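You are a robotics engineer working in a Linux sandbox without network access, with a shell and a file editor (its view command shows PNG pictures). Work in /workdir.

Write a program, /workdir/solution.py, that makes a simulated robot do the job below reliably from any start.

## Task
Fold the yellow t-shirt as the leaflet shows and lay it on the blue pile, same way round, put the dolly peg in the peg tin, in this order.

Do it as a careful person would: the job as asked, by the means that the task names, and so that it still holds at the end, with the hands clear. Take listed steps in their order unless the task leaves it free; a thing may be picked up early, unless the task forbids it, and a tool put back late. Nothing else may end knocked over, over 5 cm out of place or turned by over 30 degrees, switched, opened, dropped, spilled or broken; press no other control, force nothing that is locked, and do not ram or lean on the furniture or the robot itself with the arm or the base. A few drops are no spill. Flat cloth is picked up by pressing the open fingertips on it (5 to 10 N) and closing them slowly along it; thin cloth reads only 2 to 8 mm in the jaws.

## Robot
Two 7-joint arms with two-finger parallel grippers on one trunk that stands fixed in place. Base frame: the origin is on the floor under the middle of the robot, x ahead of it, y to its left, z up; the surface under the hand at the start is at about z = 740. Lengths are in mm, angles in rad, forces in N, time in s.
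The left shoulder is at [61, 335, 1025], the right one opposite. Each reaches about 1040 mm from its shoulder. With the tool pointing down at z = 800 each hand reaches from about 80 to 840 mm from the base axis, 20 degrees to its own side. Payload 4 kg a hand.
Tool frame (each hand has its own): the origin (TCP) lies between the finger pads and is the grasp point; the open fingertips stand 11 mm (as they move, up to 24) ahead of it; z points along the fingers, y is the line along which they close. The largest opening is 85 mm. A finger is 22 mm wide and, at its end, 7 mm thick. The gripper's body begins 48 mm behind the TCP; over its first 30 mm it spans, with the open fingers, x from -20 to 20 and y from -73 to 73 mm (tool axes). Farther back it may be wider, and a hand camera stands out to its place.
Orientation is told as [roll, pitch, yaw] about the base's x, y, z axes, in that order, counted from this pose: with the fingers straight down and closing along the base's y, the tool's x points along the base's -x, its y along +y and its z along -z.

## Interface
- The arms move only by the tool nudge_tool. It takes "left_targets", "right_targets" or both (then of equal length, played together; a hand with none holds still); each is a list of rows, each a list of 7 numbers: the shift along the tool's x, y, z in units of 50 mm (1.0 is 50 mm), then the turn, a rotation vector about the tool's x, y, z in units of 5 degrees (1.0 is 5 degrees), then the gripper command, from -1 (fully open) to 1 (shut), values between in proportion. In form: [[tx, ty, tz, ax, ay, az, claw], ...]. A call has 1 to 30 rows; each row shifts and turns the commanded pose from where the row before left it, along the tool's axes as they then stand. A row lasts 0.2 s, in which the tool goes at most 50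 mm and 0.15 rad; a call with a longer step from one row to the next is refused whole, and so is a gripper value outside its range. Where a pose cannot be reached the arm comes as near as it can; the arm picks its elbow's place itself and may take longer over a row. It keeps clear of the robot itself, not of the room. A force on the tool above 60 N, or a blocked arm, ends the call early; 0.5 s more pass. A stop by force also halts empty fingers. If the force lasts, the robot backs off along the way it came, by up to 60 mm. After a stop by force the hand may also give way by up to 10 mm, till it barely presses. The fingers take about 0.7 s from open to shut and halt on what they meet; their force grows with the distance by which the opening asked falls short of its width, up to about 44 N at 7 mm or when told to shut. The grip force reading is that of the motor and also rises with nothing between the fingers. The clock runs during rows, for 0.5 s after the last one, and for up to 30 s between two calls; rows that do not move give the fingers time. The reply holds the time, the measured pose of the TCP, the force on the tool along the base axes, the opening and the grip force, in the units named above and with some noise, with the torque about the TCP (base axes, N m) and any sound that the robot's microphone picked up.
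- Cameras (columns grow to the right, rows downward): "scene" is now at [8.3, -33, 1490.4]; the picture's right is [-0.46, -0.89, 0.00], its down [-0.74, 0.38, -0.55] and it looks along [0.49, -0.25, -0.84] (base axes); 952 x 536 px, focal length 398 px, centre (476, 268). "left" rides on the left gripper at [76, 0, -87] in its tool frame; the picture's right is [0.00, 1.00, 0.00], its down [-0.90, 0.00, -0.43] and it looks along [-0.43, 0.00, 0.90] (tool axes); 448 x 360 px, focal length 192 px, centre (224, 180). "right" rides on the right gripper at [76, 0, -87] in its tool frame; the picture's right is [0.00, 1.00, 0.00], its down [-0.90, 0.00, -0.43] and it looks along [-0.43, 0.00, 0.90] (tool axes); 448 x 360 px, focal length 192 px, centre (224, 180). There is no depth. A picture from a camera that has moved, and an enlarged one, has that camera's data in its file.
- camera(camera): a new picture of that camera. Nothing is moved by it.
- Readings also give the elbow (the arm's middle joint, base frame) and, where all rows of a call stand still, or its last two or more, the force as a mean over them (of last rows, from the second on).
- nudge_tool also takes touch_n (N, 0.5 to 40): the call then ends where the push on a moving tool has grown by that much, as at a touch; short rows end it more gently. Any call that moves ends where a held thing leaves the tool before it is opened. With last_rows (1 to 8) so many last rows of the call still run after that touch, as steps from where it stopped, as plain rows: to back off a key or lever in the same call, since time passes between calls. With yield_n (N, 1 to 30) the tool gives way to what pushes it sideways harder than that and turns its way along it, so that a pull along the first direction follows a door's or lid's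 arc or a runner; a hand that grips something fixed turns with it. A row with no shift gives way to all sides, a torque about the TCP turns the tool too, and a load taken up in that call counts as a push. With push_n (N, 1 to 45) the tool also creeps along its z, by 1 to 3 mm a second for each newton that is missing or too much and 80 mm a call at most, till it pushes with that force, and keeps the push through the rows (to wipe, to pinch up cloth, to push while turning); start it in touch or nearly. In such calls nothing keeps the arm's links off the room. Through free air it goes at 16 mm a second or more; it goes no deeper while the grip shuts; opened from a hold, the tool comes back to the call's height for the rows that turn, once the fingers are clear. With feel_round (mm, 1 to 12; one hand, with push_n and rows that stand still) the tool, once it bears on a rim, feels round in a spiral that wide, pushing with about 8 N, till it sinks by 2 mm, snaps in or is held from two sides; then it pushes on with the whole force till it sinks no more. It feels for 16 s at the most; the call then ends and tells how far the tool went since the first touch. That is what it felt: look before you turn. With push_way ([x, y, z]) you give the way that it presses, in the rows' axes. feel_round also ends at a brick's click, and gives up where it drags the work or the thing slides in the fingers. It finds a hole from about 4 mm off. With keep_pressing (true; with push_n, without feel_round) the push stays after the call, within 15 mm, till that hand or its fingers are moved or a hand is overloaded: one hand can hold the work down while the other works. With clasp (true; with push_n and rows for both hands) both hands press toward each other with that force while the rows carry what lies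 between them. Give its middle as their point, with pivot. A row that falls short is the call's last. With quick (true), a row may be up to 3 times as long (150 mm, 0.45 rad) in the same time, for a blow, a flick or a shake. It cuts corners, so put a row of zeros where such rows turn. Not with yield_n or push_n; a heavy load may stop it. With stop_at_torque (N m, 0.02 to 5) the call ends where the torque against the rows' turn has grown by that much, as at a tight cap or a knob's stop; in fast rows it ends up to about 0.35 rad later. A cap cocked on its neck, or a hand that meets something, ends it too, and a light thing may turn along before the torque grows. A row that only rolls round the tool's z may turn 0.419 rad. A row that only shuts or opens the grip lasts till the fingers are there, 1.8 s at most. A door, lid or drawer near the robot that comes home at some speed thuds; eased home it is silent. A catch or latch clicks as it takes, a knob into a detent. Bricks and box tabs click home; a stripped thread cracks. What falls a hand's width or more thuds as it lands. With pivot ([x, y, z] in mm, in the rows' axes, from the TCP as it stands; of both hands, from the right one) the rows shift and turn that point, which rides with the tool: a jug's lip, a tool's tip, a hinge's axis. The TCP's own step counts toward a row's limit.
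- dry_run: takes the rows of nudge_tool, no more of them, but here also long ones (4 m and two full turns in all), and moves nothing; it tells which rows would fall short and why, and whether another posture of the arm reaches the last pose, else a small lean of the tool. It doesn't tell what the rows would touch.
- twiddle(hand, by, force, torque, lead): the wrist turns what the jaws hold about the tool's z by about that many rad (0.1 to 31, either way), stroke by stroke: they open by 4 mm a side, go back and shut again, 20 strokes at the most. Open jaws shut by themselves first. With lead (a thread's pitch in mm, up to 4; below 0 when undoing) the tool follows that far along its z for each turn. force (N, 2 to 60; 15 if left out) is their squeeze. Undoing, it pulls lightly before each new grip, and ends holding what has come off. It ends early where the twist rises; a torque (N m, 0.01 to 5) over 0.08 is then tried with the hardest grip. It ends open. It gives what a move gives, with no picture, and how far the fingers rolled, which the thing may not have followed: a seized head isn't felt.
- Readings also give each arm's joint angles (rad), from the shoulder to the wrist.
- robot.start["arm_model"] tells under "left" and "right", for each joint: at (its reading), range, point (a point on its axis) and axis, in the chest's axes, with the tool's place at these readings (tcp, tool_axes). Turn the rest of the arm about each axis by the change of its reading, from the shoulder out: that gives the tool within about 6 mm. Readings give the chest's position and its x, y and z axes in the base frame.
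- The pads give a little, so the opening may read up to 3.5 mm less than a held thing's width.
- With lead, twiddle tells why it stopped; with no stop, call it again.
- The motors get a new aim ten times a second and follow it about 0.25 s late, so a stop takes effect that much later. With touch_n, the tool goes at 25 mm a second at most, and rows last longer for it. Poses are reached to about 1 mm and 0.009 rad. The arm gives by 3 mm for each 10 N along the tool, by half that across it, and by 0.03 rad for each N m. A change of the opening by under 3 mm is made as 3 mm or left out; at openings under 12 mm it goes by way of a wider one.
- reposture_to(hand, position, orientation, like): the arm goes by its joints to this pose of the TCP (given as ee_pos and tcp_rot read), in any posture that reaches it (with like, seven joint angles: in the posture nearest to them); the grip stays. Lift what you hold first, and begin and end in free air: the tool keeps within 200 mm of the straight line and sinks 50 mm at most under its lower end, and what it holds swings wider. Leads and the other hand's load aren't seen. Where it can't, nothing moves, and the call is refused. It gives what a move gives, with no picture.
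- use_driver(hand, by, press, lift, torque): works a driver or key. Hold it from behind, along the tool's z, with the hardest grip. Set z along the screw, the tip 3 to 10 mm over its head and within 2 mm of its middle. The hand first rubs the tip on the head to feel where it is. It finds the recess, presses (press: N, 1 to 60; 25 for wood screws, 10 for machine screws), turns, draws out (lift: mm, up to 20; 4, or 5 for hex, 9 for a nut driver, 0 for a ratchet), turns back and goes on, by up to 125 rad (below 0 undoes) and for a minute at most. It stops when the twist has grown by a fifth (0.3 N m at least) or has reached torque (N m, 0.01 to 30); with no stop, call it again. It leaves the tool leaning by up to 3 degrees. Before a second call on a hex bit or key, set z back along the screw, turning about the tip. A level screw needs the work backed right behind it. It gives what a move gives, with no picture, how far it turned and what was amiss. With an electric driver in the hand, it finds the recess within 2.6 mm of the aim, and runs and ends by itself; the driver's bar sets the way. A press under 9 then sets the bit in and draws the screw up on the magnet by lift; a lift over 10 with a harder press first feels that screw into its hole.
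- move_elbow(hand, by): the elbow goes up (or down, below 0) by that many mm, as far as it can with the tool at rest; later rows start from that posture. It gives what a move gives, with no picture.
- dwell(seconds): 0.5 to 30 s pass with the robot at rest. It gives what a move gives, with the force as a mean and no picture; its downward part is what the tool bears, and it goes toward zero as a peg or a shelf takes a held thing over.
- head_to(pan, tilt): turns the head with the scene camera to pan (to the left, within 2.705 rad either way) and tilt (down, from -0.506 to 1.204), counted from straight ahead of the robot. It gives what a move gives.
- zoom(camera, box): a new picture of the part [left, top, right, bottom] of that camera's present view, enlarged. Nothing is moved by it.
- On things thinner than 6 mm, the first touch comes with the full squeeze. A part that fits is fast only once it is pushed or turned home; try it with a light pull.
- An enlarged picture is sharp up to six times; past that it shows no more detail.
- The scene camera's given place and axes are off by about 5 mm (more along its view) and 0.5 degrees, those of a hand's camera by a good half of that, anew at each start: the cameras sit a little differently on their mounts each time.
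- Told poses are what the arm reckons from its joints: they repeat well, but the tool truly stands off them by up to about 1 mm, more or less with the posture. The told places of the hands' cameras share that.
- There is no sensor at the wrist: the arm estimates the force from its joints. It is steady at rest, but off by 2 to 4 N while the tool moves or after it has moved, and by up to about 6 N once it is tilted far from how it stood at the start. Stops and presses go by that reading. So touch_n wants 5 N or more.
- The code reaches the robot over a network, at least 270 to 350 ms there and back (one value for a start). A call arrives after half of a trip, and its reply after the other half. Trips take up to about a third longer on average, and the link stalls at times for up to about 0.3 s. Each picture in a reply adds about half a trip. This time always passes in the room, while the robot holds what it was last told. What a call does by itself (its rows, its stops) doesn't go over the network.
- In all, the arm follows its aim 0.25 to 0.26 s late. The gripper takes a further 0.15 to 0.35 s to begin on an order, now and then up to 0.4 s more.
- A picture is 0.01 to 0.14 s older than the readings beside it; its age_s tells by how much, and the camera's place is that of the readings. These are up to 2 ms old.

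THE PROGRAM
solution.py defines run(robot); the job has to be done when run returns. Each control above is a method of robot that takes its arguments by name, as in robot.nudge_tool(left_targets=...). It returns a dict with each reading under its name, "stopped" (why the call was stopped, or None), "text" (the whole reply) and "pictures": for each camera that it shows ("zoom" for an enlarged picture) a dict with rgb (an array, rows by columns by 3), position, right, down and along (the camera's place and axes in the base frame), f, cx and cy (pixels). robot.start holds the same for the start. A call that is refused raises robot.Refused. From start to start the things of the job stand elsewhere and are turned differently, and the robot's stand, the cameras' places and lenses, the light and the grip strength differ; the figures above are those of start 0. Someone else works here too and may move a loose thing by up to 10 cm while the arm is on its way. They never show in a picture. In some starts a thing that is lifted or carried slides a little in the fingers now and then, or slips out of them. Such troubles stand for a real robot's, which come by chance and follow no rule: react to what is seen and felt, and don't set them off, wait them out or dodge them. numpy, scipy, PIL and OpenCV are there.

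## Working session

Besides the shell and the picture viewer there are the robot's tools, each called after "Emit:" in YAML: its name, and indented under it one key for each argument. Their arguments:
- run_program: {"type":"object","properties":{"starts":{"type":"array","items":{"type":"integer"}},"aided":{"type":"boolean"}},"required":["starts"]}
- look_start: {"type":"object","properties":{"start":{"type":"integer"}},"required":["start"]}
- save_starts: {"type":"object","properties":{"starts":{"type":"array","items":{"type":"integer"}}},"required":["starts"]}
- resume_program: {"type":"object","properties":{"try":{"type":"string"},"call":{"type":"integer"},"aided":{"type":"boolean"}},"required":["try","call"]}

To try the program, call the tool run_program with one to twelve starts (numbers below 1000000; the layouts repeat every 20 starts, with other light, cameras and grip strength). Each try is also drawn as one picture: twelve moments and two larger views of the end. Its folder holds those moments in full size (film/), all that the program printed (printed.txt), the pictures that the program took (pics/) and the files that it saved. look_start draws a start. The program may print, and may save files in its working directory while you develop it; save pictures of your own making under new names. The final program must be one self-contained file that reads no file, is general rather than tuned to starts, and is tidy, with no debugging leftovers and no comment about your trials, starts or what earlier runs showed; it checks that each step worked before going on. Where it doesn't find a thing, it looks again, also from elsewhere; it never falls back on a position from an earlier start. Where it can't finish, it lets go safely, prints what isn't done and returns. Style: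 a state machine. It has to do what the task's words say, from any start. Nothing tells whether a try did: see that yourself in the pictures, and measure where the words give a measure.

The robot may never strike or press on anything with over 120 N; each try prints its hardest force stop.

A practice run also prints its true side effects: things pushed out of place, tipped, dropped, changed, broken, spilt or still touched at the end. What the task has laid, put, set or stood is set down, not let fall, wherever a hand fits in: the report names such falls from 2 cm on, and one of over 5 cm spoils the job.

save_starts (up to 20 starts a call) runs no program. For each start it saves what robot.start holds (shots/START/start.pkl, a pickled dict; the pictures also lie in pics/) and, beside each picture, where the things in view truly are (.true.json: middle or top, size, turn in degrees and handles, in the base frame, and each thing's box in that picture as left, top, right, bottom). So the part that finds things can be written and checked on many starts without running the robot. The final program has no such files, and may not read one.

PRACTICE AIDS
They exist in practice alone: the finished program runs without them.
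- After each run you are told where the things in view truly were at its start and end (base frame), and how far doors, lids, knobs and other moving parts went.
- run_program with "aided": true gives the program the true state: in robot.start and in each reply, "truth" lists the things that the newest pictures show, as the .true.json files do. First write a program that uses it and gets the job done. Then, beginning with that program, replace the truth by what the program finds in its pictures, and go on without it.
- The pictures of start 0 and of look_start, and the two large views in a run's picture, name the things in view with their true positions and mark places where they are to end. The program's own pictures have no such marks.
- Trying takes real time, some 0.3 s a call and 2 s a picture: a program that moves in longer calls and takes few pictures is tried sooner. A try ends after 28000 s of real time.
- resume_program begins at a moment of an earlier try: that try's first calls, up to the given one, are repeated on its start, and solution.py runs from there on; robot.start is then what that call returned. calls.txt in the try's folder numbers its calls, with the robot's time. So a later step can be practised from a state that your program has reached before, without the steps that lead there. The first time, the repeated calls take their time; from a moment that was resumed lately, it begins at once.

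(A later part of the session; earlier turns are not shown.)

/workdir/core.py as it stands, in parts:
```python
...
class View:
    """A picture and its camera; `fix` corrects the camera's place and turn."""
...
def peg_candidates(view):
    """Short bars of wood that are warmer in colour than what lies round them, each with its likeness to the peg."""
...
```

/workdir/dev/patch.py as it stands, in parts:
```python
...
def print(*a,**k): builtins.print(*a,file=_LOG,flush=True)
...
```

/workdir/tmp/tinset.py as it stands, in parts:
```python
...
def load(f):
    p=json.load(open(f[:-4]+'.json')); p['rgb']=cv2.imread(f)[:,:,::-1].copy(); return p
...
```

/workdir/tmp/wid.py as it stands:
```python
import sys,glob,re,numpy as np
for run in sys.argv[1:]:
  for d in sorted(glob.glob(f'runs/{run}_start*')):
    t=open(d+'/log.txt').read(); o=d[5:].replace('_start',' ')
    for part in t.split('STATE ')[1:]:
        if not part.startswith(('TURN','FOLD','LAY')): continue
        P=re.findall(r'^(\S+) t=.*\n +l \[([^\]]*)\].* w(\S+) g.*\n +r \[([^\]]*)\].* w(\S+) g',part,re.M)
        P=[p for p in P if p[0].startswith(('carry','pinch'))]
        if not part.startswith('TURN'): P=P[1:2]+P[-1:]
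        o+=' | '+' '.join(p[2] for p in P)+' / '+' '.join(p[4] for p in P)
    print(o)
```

```bash
cd /workdir && python3 tmp/ev.py 025; python3 tmp/wid.py 025 | cut -d'|' -f1,2; for s in 162 170; do echo == $s; grep -B3 -A3 "TEXT" runs/025_start$s/log.txt | grep -v TRUTH | cut -c1-200 | head -24; done; for d in runs/025*; do echo ${d: -3} $(grep "TRUTH {'name': 'yellow" $d/log.txt | grep -o "top_z': [0-9]*" | cut -d' ' -f2 | uniq | tail -n 4) $(grep ^PAT $d/log.txt | awk '{printf "%d ",$2}'); done
```

```text
160 flat 327,440 strip L90,86 R89,87 bun 174x231 | -112,-76 91,-90 97,87 -108,83 neck 101,-1 top 814
162 flat 329,441 strip L89,84 R84,86 bun 171x229 | -106,-74 96,-86 100,89 -111,81 neck 101,1 top 814 {'SHOULDER_GRIP': 160.0}
       4 x SEARCH with_hands_raised
       4 x Could not put the peg in the tin: the peg is not under the hand
       3 x SEARCH with_head_turned
       3 x SEARCH with_hand_cameras
       3 x Could not find the peg: the peg is not to be seen
       1 x Not done: find the peg; bring the peg within reach of the right hand; put the peg in the tin
164 flat 326,434 strip L88,89 R93,89 bun 177x223 | -113,-77 84,-91 90,88 -115,86 neck 92,9 top 815 {'SHOULDER_GRIP': 160.0}
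       1 x Could not fold its hem up to the collar: stopped in row 6 (left hand): the held thing left the tool; the commanded pose is now the measured one
166 flat 326,431 strip L94,84 R87,85 bun 178x230 | -109,-79 88,-95 94,96 -112,81 neck 102,-4 top 815
167 flat 320,436 strip L94,91 R89,90 bun 188x229 | -115,-80 94,-100 96,88 -110,90 neck 99,-11 top 813
       1 x Could not fold its hem up to the collar: stopped in row 6 (right hand): the held thing left the tool; the commanded pose is now the measured one
170 flat 327,432 strip L98,89 R85,89 bun 178x229 | -102,-85 102,-88 88,96 -112,82 neck 105,1 top 811
       1 x Could not bring the peg within reach of the right hand: stopped in row 4 (left hand): the force on the tool passed its limit at 60 N (the readings are from after the stop
171 flat 329,445 strip L90,81 R76,81 bun 168x231 | -116,-71 92,-89 100,75 -108,80 neck 101,-4 top 817 {'SHOULDER_GRIP': 160.0}
       3 x SEARCH with_hands_raised
       3 x SEARCH with_head_turned
173 flat 329,431 strip L93,85 R77,84 bun 172x226 | -114,-82 95,-85 93,81 -113,78 neck 93,-6 top 814 {'SHOULDER_GRIP': 178.0}
174 flat 330,440 strip L90,84 R81,90 bun 173x230 | -113,-79 95,-93 97,74 -111,81 neck 99,-4 top 816 {'SHOULDER_GRIP': 160.0}
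       2 x SEARCH with_hands_raised
176 flat 327,436 strip L92,86 R83,86 bun 178x229 | -113,-79 97,-89 98,89 -111,83 neck 105,0 top 816 {'SHOULDER_GRIP': 160.0}
177 flat 328,429 strip L99,90 R73,91 bun 178x227 | -113,-76 98,-92 99,86 -112,87 neck 104,-3 top 812
178 flat 329,439 strip L87,86 R80,86 bun 173x229 | -116,-81 99,-86 97,83 -112,80 neck 98,-8 top 818
025 160 | 4.3 4.3 4.0 4.0 / 4.3 4.0 3.7 3.7 
025 162 | 3.7 3.7 3.1 3.1 / 5.4 3.7 3.1 3.1 
025 164 | 3.2 3.2 3.2 3.2 / 4.8 4.5 4.0 4.0 
025 166 | 4.0 4.0 3.6 3.2 / 4.0 4.0 3.6 3.2 
025 167 | 6.4 4.1 3.6 3.2 / 3.6 3.6 3.2 3.2 
025 170 | 3.2 3.2 3.2 2.9 / 3.2 3.2 3.2 2.9 
025 171 | 3.6 3.6 3.2 3.2 / 3.6 3.6 3.2 3.2 
025 173 | 3.5 3.5 3.2 3.2 / 3.5 3.5 3.2 3.2 
025 174 | 3.2 3.2 3.2 2.8 / 3.6 3.6 3.6 3.2 
025 176 | 7.1 3.6 3.2 3.2 / 4.1 4.1 3.6 3.2 
025 177 | 3.5 3.5 3.2 2.9 / 3.5 3.2 3.2 3.2 
025 178 | 6.0 3.6 3.6 3.2 / 3.6 3.6 3.2 3.2 
== 162
AFTER t=505.9 real=1417 
    l [399.9 500.1 880.   89.9  -0.1   0.3  85. ] tip[399.7 500.3 879.9] F[-0.7, -1.3, 0.6] w85.3 g0.1 j[-0.6, 0.36, -0.16, 1.94, 0.07, 0.85, 1.97] 
    r [ 409.3 -319.9  837.   -99.7    0.     0.    40. ] tip[ 408.8 -320.1  836.9] F[2.3, 0.2, 0.6] w40.1 g0.0 j[-0.08, 0.38, -0.13, 2.09, 0.08, 0.68, 1.3]
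   TEXT touch_down<AFTER stopped in row 12 (right hand): the force on the tool changed by as much as was asked; the commanded pose now lies on the row's line, as far along as the tool got ["stopped in
touch_down<AFTER t=509.1 real=1431 
    l [399.9 500.1 880.   89.9  -0.1   0.3  85. ] tip[399.8 500.2 880. ] F[-0.8, -1.3, 1.0] w85.3 g0.1 j[-0.59, 0.36, -0.16, 1.94, 0.07, 0.85, 1.97] 
    r [ 410.4 -320.4  791.8  -99.6   -0.1    0.    40. ] tip[ 410.4 -320.4  791.8] F[0.3, 0.7, 3.5] w40.1 g0.8 j[-0.06, 0.49, -0.12, 2.14, 0.11, 0.52, 1.27]
--
AFTER t=511.8 real=1439 
    l [399.9 500.1 880.   89.9  -0.1   0.3  85. ] tip[400.  500.  879.9] F[-0.5, -0.8, 1.4] w85.3 g0.0 j[-0.59, 0.36, -0.16, 1.94, 0.07, 0.85, 1.97] 
    r [ 401.7 -364.2  837.   -99.7    0.     0.    40. ] tip[ 401.7 -364.8  836.9] F[0.4, 0.4, 1.6] w40.1 g0.2 j[-0.21, 0.38, -0.14, 2.1, 0.08, 0.68, 1.42]
   TEXT touch_down<AFTER stopped in row 12 (right hand): the force on the tool changed by as much as was asked; the commanded pose now lies on the row's line, as far along as the tool got ["stopped in
touch_down<AFTER t=515.1 real=1455 
    l [399.9 500.1 880.   89.9  -0.1   0.3  85. ] tip[399.8 500.2 880. ] F[-0.5, -0.6, 1.2] w85.3 g0.1 j[-0.59, 0.36, -0.16, 1.94, 0.07, 0.85, 1.97] 
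    r [ 402.4 -364.1  790.9  -99.5    0.1    0.1   40. ] tip[ 402.4 -364.1  790.9] F[0.5, -0.2, 3.4] w40.1 g0.6 j[-0.19, 0.48, -0.12, 2.16, 0.12, 0.51, 1.39]
--
AFTER t=518.0 real=1465 
    l [399.9 500.1 880.   89.9  -0.1   0.3  85. ] tip[400.  500.  879.9] F[-0.5, -0.7, 0.6] w85.3 g0.0 j[-0.59, 0.36, -0.16, 1.94, 0.07, 0.85, 1.97] 
    r [ 394.1 -408.6  837.   -99.7    0.     0.    40. ] tip[ 394.3 -408.2  836.2] F[0.9, 0.1, 0.7] w40.1 g0.0 j[-0.36, 0.38, -0.15, 2.11, 0.08, 0.67, 1.56]
   TEXT touch_down<AFTER stopped in row 11 (right hand): the force on the tool changed by as much as was asked; the commanded pose now lies on the row's line, as far along as the tool got ["stopped in
touch_down<AFTER t=521.2 real=1480 
    l [399.9 500.1 880.   89.9  -0.1   0.3  85. ] tip[399.8 500.2 880. ] F[-0.6, -0.7, 0.6] w85.3 g0.0 j[-0.59, 0.36, -0.16, 1.94, 0.07, 0.85, 1.97] 
    r [ 393.8 -408.8  793.6  -99.9    0.2    0.1   40. ] tip[ 393.8 -408.8  793.6] F[1.0, 0.4, 4.6] w40.1 g0.8 j[-0.33, 0.47, -0.12, 2.16, 0.12, 0.52, 1.52]
--
== 170
touch_down<set_peg_down<shift_peg t=226.5 real=1084 
    l [537.  31. 741.  90.   0.   0.   0.] tip[537.3  29.8 745.2] F[-3.7, 0.5, 6.4] w16.0 g39.9 j[0.55, 0.9, -0.02, 1.4, 0.02, 0.85, 1.0] 
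    r [ 400.  -499.9  879.5  -89.9    0.2    0.2   40. ] tip[ 399.8 -499.8  879.7] F[-0.1, -0.1, -0.4] w40.0 g0.1 j[-0.56, 0.36, -0.13, 1.94, 0.07, 0.85, 1.97]
   TEXT grip<set_peg_down<shift_peg stopped in row 4 (left hand): the force on the tool passed its limit at 60 N (the readings are from after the stop); the commanded pose is now the measured one ['st
grip<set_peg_down<shift_peg t=227.9 real=1086 
    l [536.5  31.1 740.6  90.    0.   -0.1  28. ] tip[536.5  31.1 740.6] F[-0.4, 0.9, 1.9] w20.8 g0.0 j[0.55, 0.9, -0.02, 1.41, 0.03, 0.83, 0.99] 
    r [ 400.  -499.9  879.5  -89.9    0.2    0.2   40. ] tip[ 399.9 -499.9  879.6] F[-0.2, -0.1, -0.5] w40.0 g0.1 j[-0.56, 0.36, -0.13, 1.94, 0.07, 0.85, 1.97]
--
AFTER t=284.0 real=1164 
    l [400.  499.  879.4  90.1  -0.   -0.   28. ] tip[400.2 499.2 879.6] F[-1.4, -0.4, 0.5] w27.5 g0.1 j[-0.55, 0.35, -0.11, 1.94, 0.05, 0.85, 1.98] 
    r [ 472.5 -286.8  837.   -89.7    0.     0.    40. ] tip[ 472.1 -286.8  835.7] F[0.0, -0.9, -1.1] w38.7 g0.1 j[-0.03, 0.5, -0.19, 1.88, 0.14, 0.78, 1.34]
   TEXT touch_down<AFTER stopped in row 12 (right hand): the force on the tool changed by as much as was asked; the commanded pose now lies on the row's line, as far along as the tool got ["stopped in
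touch_down<AFTER t=287.3 real=1186 
    l [400.  499.  879.4  90.1  -0.   -0.   28. ] tip[400.1 499.3 879.5] F[-1.4, -0.2, 0.5] w27.5 g0.0 j[-0.55, 0.35, -0.11, 1.94, 0.05, 0.85, 1.98] 
    r [ 473.2 -286.9  790.6  -89.6    0.3   -0.1   40. ] tip[ 473.2 -286.9  790.6] F[0.1, -1.1, 4.4] w38.7 g0.3 j[-0.01, 0.59, -0.15, 1.92, 0.14, 0.64, 1.35]
--
AFTER t=290.1 real=1197 
    l [400.  499.  879.4  90.1  -0.   -0.   28. ] tip[400.4 499.  879.5] F[-1.0, -0.3, 0.5] w27.5 g0.1 j[-0.55, 0.35, -0.11, 1.94, 0.05, 0.85, 1.98] 
    r [ 472.7 -331.8  837.   -89.7    0.     0.    40. ] tip[ 472.9 -332.2  836.9] F[-0.1, 0.1, -0.5] w38.7 g0.1 j[-0.14, 0.49, -0.18, 1.89, 0.12, 0.76, 1.47]
   TEXT touch_down<AFTER stopped in row 12 (right hand): the force on the tool changed by as much as was asked; the commanded pose now lies on the row's line, as far along as the tool got ["stopped in
touch_down<AFTER t=293.4 real=1219 
    l [400.  499.  879.4  90.1  -0.   -0.   28. ] tip[400.2 499.2 879.5] F[-1.3, -0.5, 0.5] w27.5 g0.1 j[-0.55, 0.35, -0.11, 1.94, 0.05, 0.85, 1.98] 
    r [ 473.7 -331.9  789.8  -89.6   -0.1   -0.    40. ] tip[ 473.7 -331.9  789.8] F[0.0, -1.3, 3.9] w38.7 g0.8 j[-0.12, 0.59, -0.16, 1.94, 0.15, 0.63, 1.44]
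--
160 779 1054 818 814 8 7 9 7
162 781 1051 822 814 9 8 11 8
164 774 1052 816 815 8 7 9 7
166 783 1056 819 815 7 7 8 7
167 780 1054 816 813 7 7 8 5
170 774 1050 817 811 8 7 9 7
171 781 1055 819 817 10 8 9 8
173 777 1051 819 814 10 8 10 9
174 786 1057 820 816 9 6 9 7
176 780 781 1056 816 8 7 9 7
177 775 1053 817 812 8 7 8 6
178 780 776 1054 818 8 7
```

```bash
cd /workdir && python3 tmp/hm.py 025_start160 025_start162 025_start166 025_start170 025_start171 025_start173 025_start174 025_start177; for s in 164 167; do grep -B6 -A3 "TEXT.*left the tool" runs/025_start$s/log.txt | grep -v TRUTH | cut -c1-130 | head -10; done; grep -n "STATE\|Could" runs/025_start162/log.txt | tail -22 | tr '\n' ';' | cut -c1-900; ls runs/025_start162/pics | grep png | tr '\n' ' '
```

```text
025_start160/scan0.pkl pct [ 4. 21. 27. 33. 36. 37.] up 10 q 0.50
025_start160/scan1.pkl pct [ 4. 18. 23. 26. 30. 32.] up 9 q 0.52
025_start162/scan0.pkl pct [ 5. 22. 27. 33. 39. 41.] up 14 q 0.52
025_start162/scan1.pkl pct [ 4. 19. 24. 28. 30. 32.] up 8 q 0.54
025_start166/scan0.pkl pct [ 6. 19. 23. 26. 30. 35.] up 12 q 0.50
025_start166/scan1.pkl pct [ 3. 16. 19. 22. 28. 33.] up 14 q 0.52
025_start170/scan0.pkl pct [ 5. 21. 26. 30. 34. 35.] up 9 q 0.53
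025_start170/scan1.pkl pct [ 3. 17. 21. 24. 28. 37.] up 16 q 0.53
025_start171/scan0.pkl pct [ 7. 23. 27. 30. 33. 35.] up 8 q 0.53
025_start171/scan1.pkl pct [ 2. 16. 23. 26. 28. 36.] up 13 q 0.56
025_start173/scan0.pkl pct [10. 27. 32. 36. 41. 42.] up 10 q 0.50
025_start173/scan1.pkl pct [ 7. 23. 30. 32. 35. 41.] up 11 q 0.50
025_start174/scan0.pkl pct [-2. 14. 19. 24. 29. 52.] up 33 q 0.52
025_start174/scan1.pkl pct [-4. 11. 14. 19. 23. 53.] up 39 q 0.51
025_start177/scan0.pkl pct [ 0. 13. 17. 20. 23. 25.] up 8 q 0.51
025_start177/scan1.pkl pct [-2. 11. 14. 17. 20. 23.] up 9 q 0.52
    r [ 643.1  -95.6  810.  -268.1    0.1   -4.    36. ] tip[643.1 -95.5 810.6] F[-0.4, 1.0, -1.6] w36.8 g0.1 j[0.57, 0.96, 0.52, 
fold_hem t=174.9 real=766 
    l [649.1  72.5 743.8 271.9  -0.1   4.   36. ] tip[649.9  73.1 744.3] F[1.2, 0.0, -0.2] w36.8 g0.0 j[0.6, 1.08, 0.52, 1.08, -0.
    r [ 642.1  -65.6  743.8 -268.1    0.1   -4.    36. ] tip[642.5 -66.5 744.5] F[0.2, -1.4, -0.3] w36.8 g0.0 j[0.62, 1.08, 0.52, 
   TEXT pinch<fold_hem stopped in row 6 (left hand): the held thing left the tool; the commanded pose is now the measured one ['st
pinch<fold_hem t=178.3 real=792 
    l [649.3  70.8 745.  271.9  -0.4   4.1  36. ] tip[649.3  70.8 745. ] F[1.4, 1.0, 0.8] w14.4 g0.2 j[0.6, 1.08, 0.52, 1.08, -0.6
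    r [ 642.5  -63.5  745.  -268.     0.1   -4.3   36. ] tip[642.5 -63.5 745. ] F[-0.3, -1.2, 1.3] w4.8 g7.1 j[0.62, 1.07, 0.52, 1
    r [ 727.   -59.2  810.  -269.     0.2  -10.5   36. ] tip[725.2 -58.6 807.8] F[-0.3, 0.2, -0.8] w36.8 g0.1 j[0.41, 1.19, 0.46, 
fold_hem t=146.2 real=775 
    l [730.8 111.2 743.8 271.   -0.1   4.   36. ] tip[730.7 110.5 745. ] F[-0.1, 0.4, -0.5] w36.8 g0.2 j[0.41, 1.25, 0.51, 0.62, -
    r [ 726.5  -29.2  745.  -269.     0.2  -10.5   36. ] tip[725.8 -29.4 745.7] F[-0.4, 0.4, 0.2] w37.2 g0.1 j[0.44, 1.3, 0.44, 0.
   TEXT pinch<fold_hem stopped in row 6 (right hand): the held thing left the tool; the commanded pose is now the measured one ['s
pinch<fold_hem t=149.5 real=799 
    l [731.9 110.8 746.3 270.7  -0.4   3.9  36. ] tip[731.9 110.8 746.3] F[-0.9, 0.8, 1.4] w6.0 g1.9 j[0.42, 1.24, 0.51, 0.64, -0.
    r [ 727.2  -27.2  746.3 -269.     0.2  -10.5   36. ] tip[727.2 -27.2 746.3] F[0.4, 0.5, 0.7] w14.8 g0.0 j[0.44, 1.3, 0.44, 0.5
175:STATE LAY_ON_PILE t=216;211:STATE CHECK_PILE t=248;217:STATE LOOK_FOR_PEG t=264;222:STATE PASS_PEG t=264;257:STATE LOOK_FOR_PEG t=291;271:STATE PEG_TO_TIN t=298;280:Could not put the peg in the tin: the peg is not under the hand;287:STATE LOOK_FOR_PEG t=314;337:Could not find the peg: the peg is not to be seen;344:STATE LOOK_FOR_PEG t=355;349:STATE PEG_TO_TIN t=355;358:Could not put the peg in the tin: the peg is not under the hand;365:STATE LOOK_FOR_PEG t=373;415:Could not find the peg: the peg is not to be seen;422:STATE LOOK_FOR_PEG t=414;427:STATE PEG_TO_TIN t=414;436:Could not put the peg in the tin: the peg is not under the hand;443:STATE LOOK_FOR_PEG t=431;493:Could not find the peg: the peg is not to be seen;500:STATE LOOK_FOR_PEG t=471;505:STATE PEG_TO_TIN t=471;514:Could not put the peg in the tin: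 the peg is not under the hand;
000_left.png 000_right.png 000_scene.png 005_scene.png 006_scene.png 007_scene.png 008_scene.png 011_left.png 028_scene.png 029_scene.png 030_scene.png 032_left.png 033_right.png 034_scene.png 049_zoom.png 050_zoom.png 053_scene.png 066_zoom.png 067_zoom.png 070_scene.png 082_zoom.png 083_zoom.png 086_scene.png 099_zoom.png 100_scene.png 101_zoom.png 103_scene.png 108_scene.png 111_scene.png 113_scene.png 118_scene.png 119_scene.png 120_scene.png 121_scene.png 124_left.png 135_scene.png 136_scene.png 138_scene.png 142_right.png 148_scene.png 150_scene.png 153_scene.png 155_scene.png 157_scene.png 159_left.png 161_left.png 163_left.png 166_right.png 168_right.png 171_right.png 177_scene.png 178_scene.png 181_right.png 186_scene.png 188_scene.png 191_scene.png 193_scene.png 195_scene.png 197_left.png 199_left.png 201_left.png 204_right.png 206_right.png 208_right.png 215_scene.png 216_scene.png 219_right.png 224_scene.png 226_scene.png 229_scene.png 231_scene.png 233_scene.png 235_left.png 237_left.png 239_left.png 242_right.png 244_right.png 246_right.png 253_scene.png 254_scene.png 257_right.png 262_scene.png 263_zoom.png 265_right.png 267_right.png 269_right.png 271_right.png 273_right.png 289_scene.png 291_right.png 293_right.png 295_right.png 297_right.png 299_right.png 
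```

View /workdir/tmp/a.png

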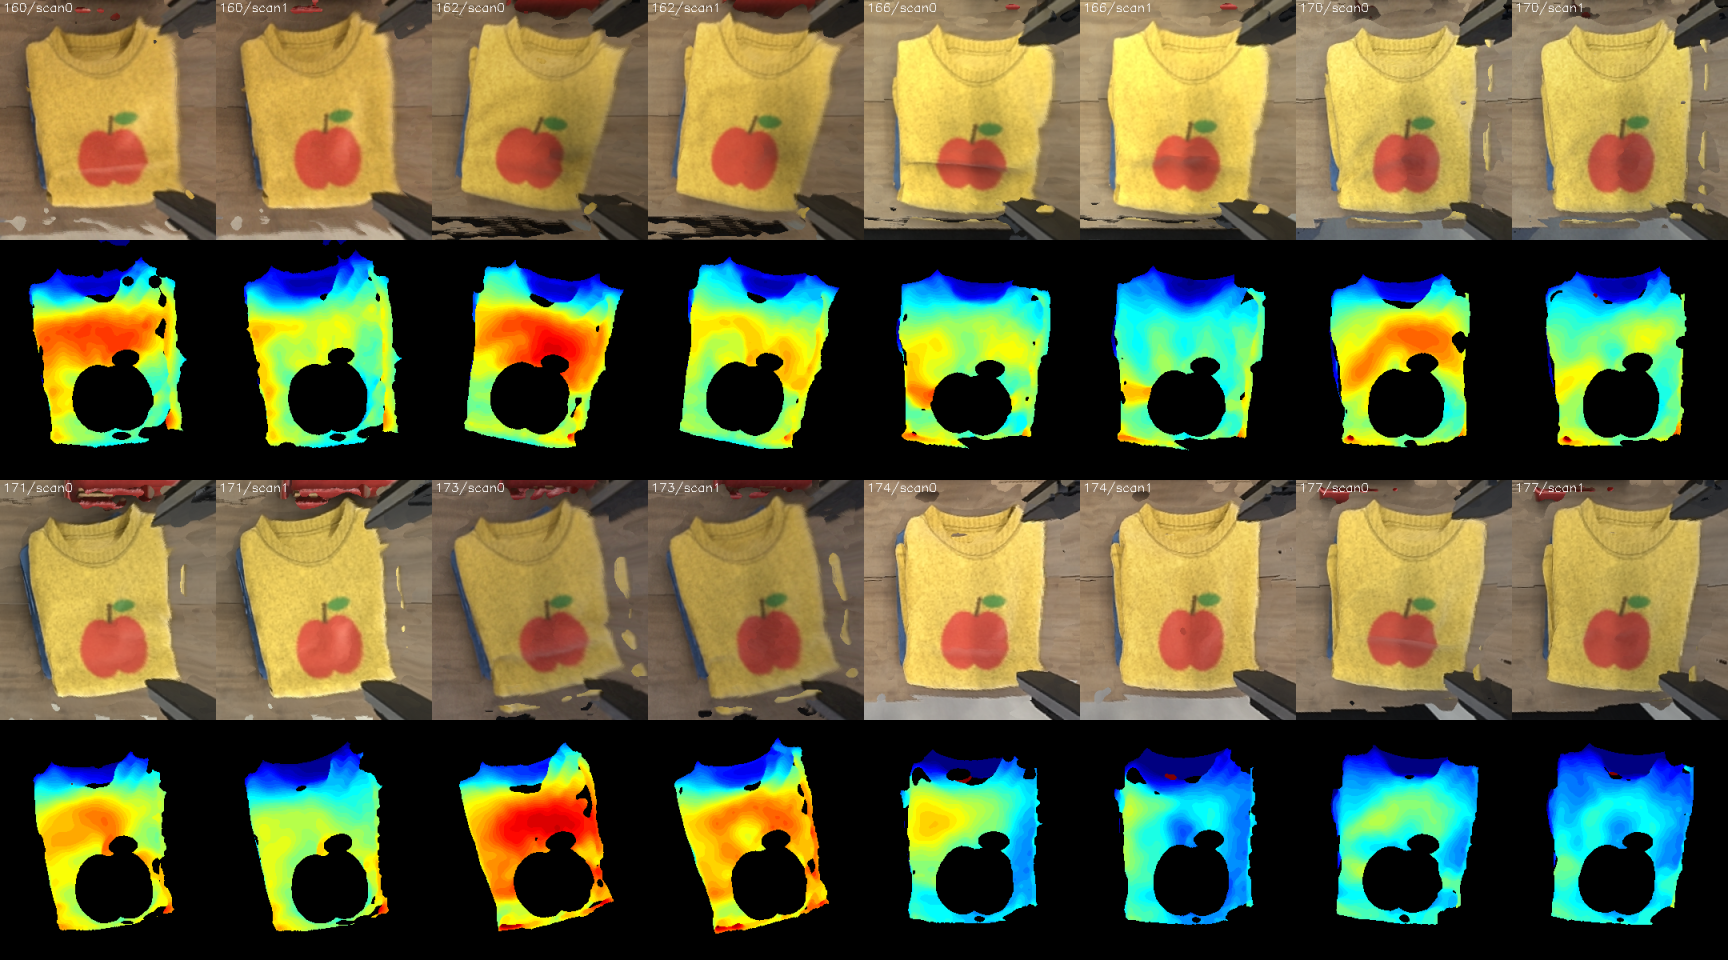

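```bash
cd /workdir && sed -n 257,286p runs/025_start162/log.txt | grep -v "yellow" | cut -c1-150 | grep -v "^    l"; cat > tmp/d7.py <<'EOF'
import sys,json,pickle,glob,cv2,numpy as np
sys.path.insert(0,'/workdir')
import core as C
np.set_printoptions(precision=0,suppress=True)
d='runs/025_start162'; fix=pickle.load(open(d+'/fix.pkl','rb')); ims=[]
for n in('121_scene','124_left','135_scene','142_right','181_right','168_right'):
    p=json.load(open(f'{d}/pics/{n}.json')); im=cv2.imread(f'{d}/pics/{n}.png'); p['rgb']=im[...,::-1].copy(); cam=n[4:]; v=C.View(p,cam,fix[cam])
    print(n,[(round(s,2),b.centre,round(b.length),round(b.width)) for s,b in C.peg_candidates(v)])
    ims.append(im if cam!='scene' else im[100:460,200:648])
cv2.imwrite('tmp/a.png',np.vstack([np.hstack(ims[:3]),np.hstack(ims[3:])]))
EOF
python3 tmp/d7.py
```

```text
STATE LOOK_FOR_PEG t=291
TRUTH {'name': 'dolly peg', 'centre': [438.0, 21.0, 748.0], 'yaw': 90.0, 'tilt': 0, 'foot_top_z': [740.0, 756.0]}
TRUTH {'name': 'dolly peg', 'centre': [438.0, 21.0, 748.0], 'yaw': 90.0, 'tilt': 0, 'foot_top_z': [740.0, 756.0]}
SEARCH with_hands_raised
with_hands_raised<search<look_for_peg t=295.1 real=1171 
    r [ 400. -500. 1050.  -90.    0.    0.   30.] tip[ 400.  -500.1 1050.1] F[1.5, 0.0, -0.6] w29.9 g0.0 j[-0.58, 0.18, -0.14, 1.57, 0.02, 1.4, 2.02]
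TRUTH {'name': 'dolly peg', 'centre': [438.0, 21.0, 748.0], 'yaw': 90.0, 'tilt': 0, 'foot_top_z': [740.0, 756.0]}
with_hands_raised<search<look_for_peg t=297.5 real=1175 
    r [ 400. -500.  880.  -90.    0.    0.   30.] tip[ 400.4 -500.2  879.7] F[1.4, 1.1, 2.3] w29.9 g0.0 j[-0.56, 0.35, -0.13, 1.94, 0.06, 0.85, 1.97]
STATE PEG_TO_TIN t=298
pick_peg<peg_to_tin t=301.6 real=1179 
    r [440.  22. 850. -90.   0.   0.  46.] tip[442.5  20.6 850.7] F[0.1, 0.4, 1.1] w45.9 g0.0 j[0.59, 0.67, -0.25, 1.5, 0.18, 0.99, 0.68]
pick_peg<peg_to_tin t=303.7 real=1181 
    r [440.  22. 800. -90.   0.   0.  46.] tip[439.7  21.8 799.4] F[2.3, 1.3, 1.3] w45.9 g0.0 j[0.61, 0.75, -0.23, 1.55, 0.21, 0.87, 0.66]
TRUTH {'name': 'dolly peg', 'centre': [438.0, 21.0, 748.0], 'yaw': 90.0, 'tilt': 0, 'foot_top_z': [740.0, 756.0]}
Could not put the peg in the tin: the peg is not under the hand
move_roughly<release<_rel t=306.7 real=1185 
    r [440.  22. 880. -90.   0.   0.  46.] tip[439.6  22.2 880.5] F[1.1, -0.2, 0.5] w45.9 g0.0 j[0.6, 0.63, -0.24, 1.46, 0.16, 1.06, 0.7]
move_roughly<withdraw<let_go_safely t=307.9 real=1186 
    r [440. -58. 880. -90.   0.   0.  46.] tip[439.9 -57.8 880.2] F[1.1, 2.1, 0.0] w45.9 g0.1 j[0.45, 0.54, -0.25, 1.64, 0.15, 0.98, 0.82]
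121_scene [(np.float64(0.23), array([564., 329.]), 92, 19)]
124_left [(np.float64(0.49), array([561., 331.]), 94, 18), (np.float64(0.56), array([561., 332.]), 93, 16)]
135_scene [(np.float64(0.31), array([440.,  22.]), 92, 18), (np.float64(0.24), array([440.,  23.]), 86, 16)]
142_right []
181_right [(np.float64(0.01), array([ 605., -219.]), 74, 25)]
168_right []
```

View /workdir/tmp/a.png

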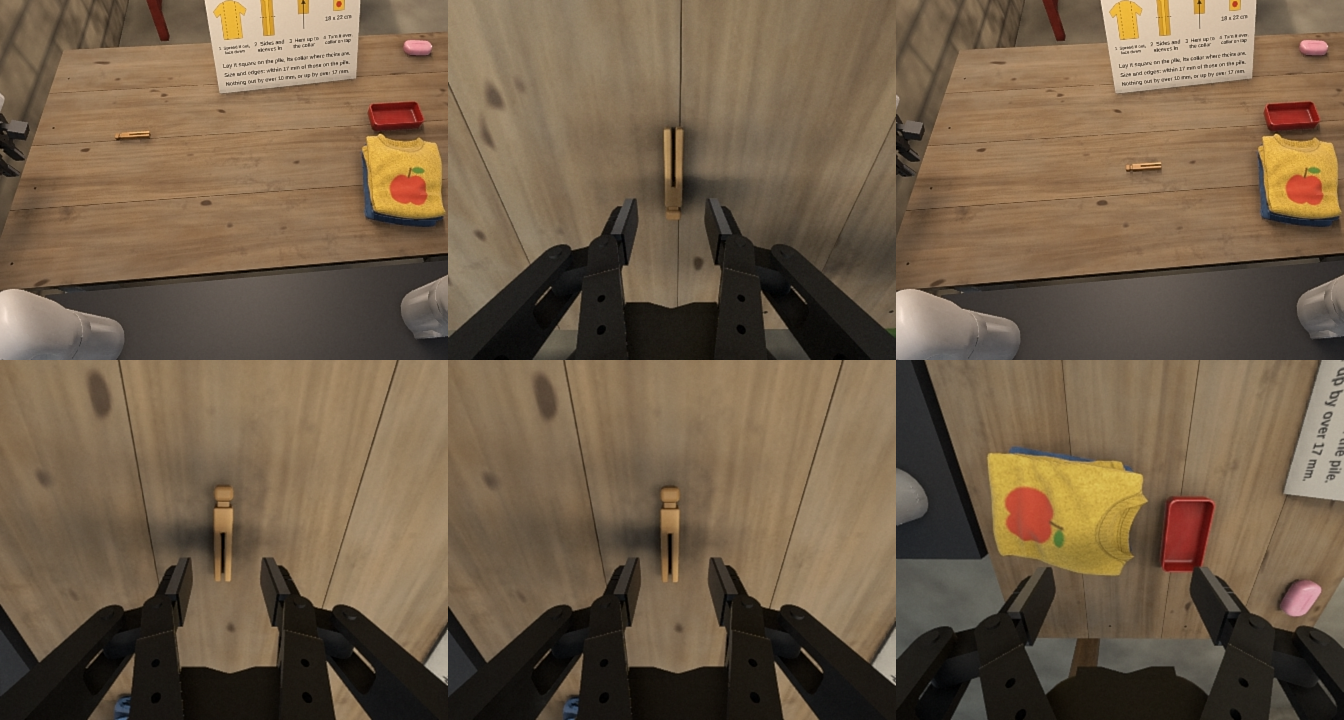

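```bash
cd /workdir && wc -l core.py && sed -n 1,420p core.py
```

```text
1123 core.py
"""Fold the yellow t-shirt as the leaflet shows, lay it on the blue pile, put the peg in the tin.

Lengths are in mm and angles in degrees, in the robot's base frame.
"""
from collections import Counter, namedtuple
from contextlib import suppress
from enum import Enum

import cv2
import numpy as np
from scipy.optimize import least_squares
from scipy.spatial import cKDTree
from scipy.spatial.transform import Rotation

# The things.
TABLE = 740.0
CLOTH = TABLE + 3
PILE_TOP = TABLE + 42
TIN_FLOOR, TIN_RIM, TIN_WIDTH = TABLE + 4, TABLE + 35, 75.0
FOLDED_WIDTH, FOLDED_LENGTH = 180.0, 220.0      # from the leaflet
TOLERANCE = 17.0                                # from the leaflet

# The robot.
SIDE = {"left": 1, "right": -1}
OTHER = {"left": "right", "right": "left"}
FINGERS_DOWN = np.diag([-1.0, 1.0, -1.0])
TCP_TO_TIP, WRIST_TO_TIP = 23.5, 333.0
MIN_STRETCH, MAX_STRETCH = 268.0, 712.0         # from shoulder to wrist
HEAD_PAN, HEAD_TILT = -0.08, 1.06               # rad
ROWS_PER_CALL = 30

# How cloth is pinched: the inner fingertip stands `depth` inside the edge.
# Jaws that read less than `thickness` have missed a layer.
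Pinch = namedtuple("Pinch", "depth opening force thickness")
SHOULDER_PINCH = Pinch(30, 38, 7, 2.75)
SIDE_PINCH = Pinch(29, 33, 7, 1.5)
HEM_PINCH = Pinch(28, 36, 7, 1.8)
BUNDLE_PINCH = Pinch(40, 50, 9, 5.0)

# How it is folded.
SHOULDER_GRIP = 145.0                           # from the shirt's middle line
SLEEVE_TURN, HEM_TURN = 103.0, 109.0            # the hands swing round these lines
HEM_FOLD = 21.0                                 # and round this one, past half the shirt's length
LAY_END = 26.0                                  # the hands end this far inside the pile's edge
LAY_DRAG = 27.0                                 # the collar lands this far out and is drawn in
BUNDLE_YAW = {"left": 90.0, "right": -270.0}    # both hand cameras on the side of the pile
PEG_GRIP = 5.0                                  # fingertips above the peg's underside
ATTEMPTS = 4


class Trouble(Exception):
    """A step did not go as it should."""


class FellShort(Trouble):
    """An arm could not reach a pose."""


# ---------------------------------------------------------------- plane geometry

Box = namedtuple("Box", "centre angle length width")


def unit(angle):
    return np.array([np.cos(np.radians(angle)), np.sin(np.radians(angle))])


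def bearing(vector):
    return float(np.degrees(np.arctan2(vector[1], vector[0])))


def wrap(angle, about=0.0, period=360.0):
    return (angle - about + period / 2) % period - period / 2 + about


def distance(a, b):
    return float(np.linalg.norm(np.asarray(a) - b))


def mirrored(vector, normal):
    return vector - 2 * (vector @ normal) * normal


def bounding_box(points):
    centre, size, angle = cv2.minAreaRect(points.astype("f4"))
    angle += 90 * (size[1] > size[0])
    return Box(np.array(centre), wrap(angle, period=180), max(size), min(size))


def ends_of(box):
    return box.centre + np.outer([-0.5, 0.5], box.length * unit(box.angle))


def normals(outline):
    along = np.roll(outline, -5, 0) - np.roll(outline, 5, 0)
    along /= np.maximum(np.linalg.norm(along, axis=1, keepdims=True), 1e-6)
    normal = np.c_[along[:, 1], -along[:, 0]]
    return normal if np.sum((outline - outline.mean(0)) * normal) > 0 else -normal


def edge_near(outline, point):
    """The outline's point next to `point`, and the direction that leads out there."""
    nearest = np.argmin(np.linalg.norm(outline - point, axis=1))
    around = outline[np.linalg.norm(outline - outline[nearest], axis=1) < 18]
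    centre = around.mean(0)
    out = np.linalg.svd(around - centre)[2][1]
    out *= np.sign(out @ normals(outline)[nearest])
    return outline[nearest] + out * ((centre - outline[nearest]) @ out), bearing(out)


class Shape:
    """An outline in its own frame: u runs along `angle`, v to the left of it."""

    def __init__(self, outline, angle):
        self.outline, self.angle = outline, angle
        self.eu, self.ev = unit(angle), unit(angle + 90)
        self.u, self.v = outline @ self.eu, outline @ self.ev
        self.area = cv2.contourArea(outline.astype("f4"))

    def at(self, u, v):
        return u * self.eu + v * self.ev

    def side(self, u0, u1, sign):
        """v as a line in u, along the left (1) or right (-1) edge."""
        return self._fit(self.u, self.v, u0, u1, sign)

    def end(self, v0, v1, sign):
        """u as a line in v, along the front (1) or back (-1) edge."""
        return self._fit(self.v, self.u, v0, v1, sign)

    @staticmethod
    def _fit(a, b, a0, a1, sign):
        x = np.linspace(a0, a1, 30)
        y = np.array([sign * np.max(sign * b[abs(a - t) < 1.5], initial=-1e4) for t in x])
        i, j = np.triu_indices(30, 8)
        slope = np.median((y[j] - y[i]) / (x[j] - x[i]))
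        return np.poly1d([slope, np.median(y - slope * x)])


class Garment(Shape):
    """A shape squared to its straight sides; u runs from the collar to the `foot`."""

    def __init__(self, outline, angle, straight=(200, 40), square_to=(1, -1)):
        for _ in range(4):
            super().__init__(outline, angle)
            top = np.percentile(self.u, 92)
            self.edge = {s: self.side(top - straight[0], top - straight[1], s) for s in (1, -1)}
            angle += np.degrees(np.arctan(np.mean([self.edge[s][1] for s in square_to])))
        self.waist = top - np.mean(straight)
        self.middle = np.mean([edge(self.waist) for edge in self.edge.values()])
        self.half = self.edge[1](self.waist) - self.middle
        self.foot = self.end(self.middle - 0.75 * self.half, self.middle + 0.75 * self.half, 1)
        self.collar = self.u.min()
        self.length = self.foot(self.middle) - self.collar

    def between_sides(self, u0, u1):
        u = (u0 + u1) / 2
        return self.at(u, (self.side(u0, u1, 1)(u) + self.side(u0, u1, -1)(u)) / 2)


class Bundle(Garment):
    """A folded shirt."""

    def __init__(self, outline, angle):
        super().__init__(outline, angle, straight=(170, 25))
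        self.centre = self.at(self.collar + self.length / 2, self.middle)

    def collar_is_back(self):
        """The neckline makes that end hollow."""
        back = self.end(self.middle - 20, self.middle + 20, -1)(self.middle) - self.u.min()
        front = self.u.max() - self.end(self.middle - 20, self.middle + 20, 1)(self.middle)
        return back > front


# ---------------------------------------------------------------- poses of a hand
# A pose is [x, y, z of the fingertips, yaw, lean toward x, lean toward y, opening].

def pose(xy, z, yaw, lean=(0, 0), opening=0.0):
    return np.array([xy[0], xy[1], z, yaw, lean[0], lean[1], opening], float)


def alter(p, shift=(0, 0), up=0.0, z=None, lean=None, opening=None):
    return pose(p[:2] + shift, (p[2] if z is None else z) + up, p[3],
                p[4:6] if lean is None else lean, p[6] if opening is None else opening)


def leaning(lean):
    return Rotation.from_rotvec([-lean[1], lean[0], 0], degrees=True).as_matrix()


def axes(p):
    return leaning(p[4:6]) @ Rotation.from_euler("z", p[3], degrees=True).as_matrix() @ FINGERS_DOWN


def tcp(p):
    return p[:3] - TCP_TO_TIP * axes(p)[:, 2]


def pose_from_axes(tip, tool, yaw_about, opening):
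    back = -tool[:, 2]
    tilt = np.degrees(np.arccos(np.clip(back[2], -1, 1)))
    lean = tilt * back[:2] / max(np.linalg.norm(back[:2]), 1e-9)
    upright = leaning(lean).T @ tool @ FINGERS_DOWN
    return pose(tip, tip[2], wrap(bearing(upright[:, 0]), yaw_about), lean, opening)


def tipped(p, lean):
    """The pose tilted as a whole about its fingertips."""
    return pose_from_axes(p[:3], leaning(lean) @ axes(p), p[3], p[6])


def shoulder(hand):
    return np.array([61.0, 335.0 * SIDE[hand], 1025.0])


def arm_vector(hand, p):
    return p[:3] - WRIST_TO_TIP * axes(p)[:, 2] - shoulder(hand)


def stretch(hand, p):
    return np.linalg.norm(arm_vector(hand, p))


def reachable(hand, p, along=None):
    """The pose, leant as little as is needed to bring the wrist within the arm's range."""
    if MIN_STRETCH <= stretch(hand, p) <= MAX_STRETCH:
        return p
    if along is None:
        along = unit(bearing(arm_vector(hand, p)))
    nearest = []
    for extra in np.arange(0.5, 55, 0.5):
        for sign in (1, -1):
            q = alter(p, lean=p[4:6] + sign * extra * along)
            miss = max(MIN_STRETCH - stretch(hand, q), stretch(hand, q) - MAX_STRETCH)
            if miss <= 0:
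                return q
            nearest.append((miss + 0.3 * extra, q))
    return min(nearest, key=lambda item: item[0])[1]


def rest_pose(hand):
    return pose((400, SIDE[hand] * 500), TABLE + 140, SIDE[hand] * 90, opening=30)


def corner_drop(lean):
    """How far a leaning fingertip's lower corner is below its middle."""
    return 11 * np.sin(np.radians(lean))


def on_cloth(p, clearance=3.0):
    """The pose lowered till the lower corner of a fingertip is just above the table."""
    return alter(p, z=TABLE + clearance + corner_drop(np.linalg.norm(p[4:6])))


def pinch_pose(hand, edge, outward, yaw_about, pinch, lean=0.0):
    """Open fingertips astride the cloth's edge, leaning along that edge only."""
    along = unit(outward + 90)
    if along @ (shoulder(hand)[:2] - edge) < 0:
        along = -along
    centre = edge - unit(outward) * (pinch.depth - pinch.opening / 2)
    p = pose(centre, TABLE + 5, wrap(outward - 90, yaw_about, 180), along * lean, pinch.opening)
    return on_cloth(reachable(hand, p, along))


def arc(start, end, steps):
    """Poses that take a flap of cloth over its fold line, slack enough not to pull on it."""
    height = 0.38 * distance(start[:2], end[:2])
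    path = []
    for t in np.arange(1, steps + 1) / steps:
        p = start + (end - start) * t
        p[:2] = start[:2] + (end - start)[:2] * (1 - np.cos(np.pi * t)) / 2
        path.append(alter(p, up=height * np.sin(np.pi * t), opening=0))
    return path


# ---------------------------------------------------------------- the arms

class Arms:
    """Moves both hands through poses; raises Trouble where they do not get there."""

    def __init__(self, robot):
        self.robot, self.reading = robot, robot.start
        self.now = {}
        self.trail = None           # the way that pinched cloth has come
        for hand, side in SIDE.items():
            azimuth = bearing(self.reading[hand + "_ee_pos"] - shoulder(hand))
            twist = np.degrees(self.reading[hand + "_joint angles"][6])
            self.now[hand] = self.measured(hand, azimuth + side * (180 - twist), min(self.width(hand), 85))

    def width(self, hand):
        return self.reading[hand + "_width"]

    def frame(self, hand):
        turn = Rotation.from_euler("xyz", self.reading[hand + "_tcp_rot"]).as_matrix()
        return np.array(self.reading[hand + "_ee_pos"], float), turn @ FINGERS_DOWN

    def measured(self, hand, yaw_about, opening):
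        place, tool = self.frame(hand)
        return pose_from_axes(place + TCP_TO_TIP * tool[:, 2], tool, yaw_about, opening)

    def rows(self, hand, path):
        place, tool = self.frame(hand)
        rows = []
        for p in path:
            turn = Rotation.from_matrix(tool.T @ axes(p)).as_rotvec(degrees=True)
            grip = np.clip(1 - 2 * p[6] / 85, -1, 1)
            rows.append([float(x) for x in (*(tool.T @ (tcp(p) - place) / 50), *(turn / 5), grip)])
            place, tool = tcp(p), axes(p)
        return rows

    def send(self, paths, **options):
        """One call. Tells what kept the hands from the paths' ends, if anything did."""
        targets = {hand + "_targets": self.rows(hand, path) for hand, path in paths.items()}
        self.reading = self.robot.nudge_tool(**targets, **options)
        leeway = 30 if "push_n" in options else 12
        short = any(distance(self.frame(hand)[0], tcp(path[-1])) > leeway for hand, path in paths.items())
        why = self.reading["stopped"] or ("a hand fell short" if short else None)
        for hand, path in paths.items():
            p = path[-1]
            if why:
                p = min(path, key=lambda q: distance(self.frame(hand)[0], tcp(q)))
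                p = self.measured(hand, p[3], p[6])
            self.now[hand] = p
        return why

    def play(self, paths, **options):
        count = max(len(path) for path in paths.values())
        for first in range(0, count, ROWS_PER_CALL):
            why = self.send({h: path[first:first + ROWS_PER_CALL] for h, path in paths.items()}, **options)
            if why:
                raise Trouble(why) if self.reading["stopped"] else FellShort(why)

    def plan(self, keys, step=46.0):
        """Rows through the key poses, in step for both hands and within the limits of a row."""
        paths = {hand: [self.now[hand]] for hand in keys}
        start = {hand: self.now[hand] for hand in keys}
        for i in range(max(len(poses) for poses in keys.values())):
            goal = {hand: poses[min(i, len(poses) - 1)] for hand, poses in keys.items()}
            gaps = {hand: goal[hand] - start[hand] for hand in keys}
            least = max(max(np.linalg.norm(g[:3]) / step, np.linalg.norm(g[3:6]) / 7.8) for g in gaps.values())
            for count in range(max(1, int(np.ceil(least))), 150):
                legs = {hand: [reachable(hand, start[hand] + gap * j / count) for j in range(count + 1)]
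                        for hand, gap in gaps.items()}
                if all(distance(tcp(a), tcp(b)) < 48
                       and Rotation.from_matrix(axes(a).T @ axes(b)).magnitude() < 0.14
                       for leg in legs.values() for a, b in zip(leg, leg[1:])):
                    break
            for hand in keys:
                paths[hand] += legs[hand][1:]
            start = goal
        return {hand: path[1:] for hand, path in paths.items()}

    def move(self, keys, step=46.0):
        self.play(self.plan(keys, step))

    def move_roughly(self, keys):
        """For empty hands that only have to get away: each goes as far as its arm allows."""
        try:
            self.move(keys)
        except FellShort:
            for hand, poses in keys.items():
                with suppress(FellShort):
                    self.move({hand: [alter(self.now[hand], z=poses[-1][2], opening=poses[-1][6])]})

    def touch_down(self, hand, z):
        """Sinks toward z till something is felt; gives the height reached."""
        self.send(self.plan({hand: [alter(self.now[hand], z=z)]}, step=5), touch_n=8)
        return self.frame(hand)[0][2] - TCP_TO_TIP

    def grip(self, hand, opening):
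        self.play({hand: [alter(self.now[hand], opening=opening)] * 5})

    def pinch(self, hands, pinch):
        """Presses the fingertips on the cloth, closes them slowly along it and eases off the table."""
        shares = (1, 1, 0.8, 0.6, 0.4, 0.2, 0, 0)
        poses = {hand: self.now[hand] for hand in hands}
        for attempt in range(ATTEMPTS - 1):
            if attempt:
                poses = {hand: alter(p, opening=p[6] + 6) for hand, p in poses.items()}
                self.move({hand: [alter(p, up=6)] * 6 + [p] for hand, p in poses.items()})
            self.play({hand: [alter(p, opening=p[6] * share) for share in shares] for hand, p in poses.items()},
                      push_n=pinch.force)
            self.move({hand: [alter(p, up=9, opening=0)] for hand, p in poses.items()})
            poses = {hand: p for hand, p in poses.items() if self.width(hand) < pinch.thickness}
            if not poses:
                break
        self.trail = {hand: [self.now[hand]] for hand in hands}
        self.check_cloth()

    def check_cloth(self):
        for hand in self.trail:
            if self.width(hand) < 0.8:
                raise Trouble(f"the {hand} hand holds no cloth")

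    def carry(self, keys, step=46.0, settle=0):
        """Moves pinched cloth, and notes the way so that it can be taken back."""
        paths = {hand: path + path[-1:] * settle for hand, path in self.plan(keys, step).items()}
        for hand, path in paths.items():
            self.trail[hand] += path
        self.play(paths)
        self.check_cloth()

    def take_back(self):
        """Lays pinched cloth down again along the way that it came."""
        hand = next(iter(self.trail))
        reached = int(np.argmin([distance(p[:3], self.now[hand][:3]) for p in self.trail[hand]]))
        self.move({hand: trail[reached::-1] for hand, trail in self.trail.items()})

    def release(self, keys):
        """Waits at the first key pose for the fingers to open, then goes through the others."""
        self.trail = None
        self.move_roughly({hand: poses[:1] * 4 + poses for hand, poses in keys.items()})

    def reposture(self, hand):
        p = rest_pose(hand)
        try:
            self.reading = self.robot.reposture_to(
                hand=hand, position=tcp(p).tolist(),
                orientation=Rotation.from_matrix(axes(p) @ FINGERS_DOWN).as_euler("xyz").tolist(),
                like=[-0.46, 0.33, 0.0, 1.9, 0.0, 1.0, 2.03])
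```

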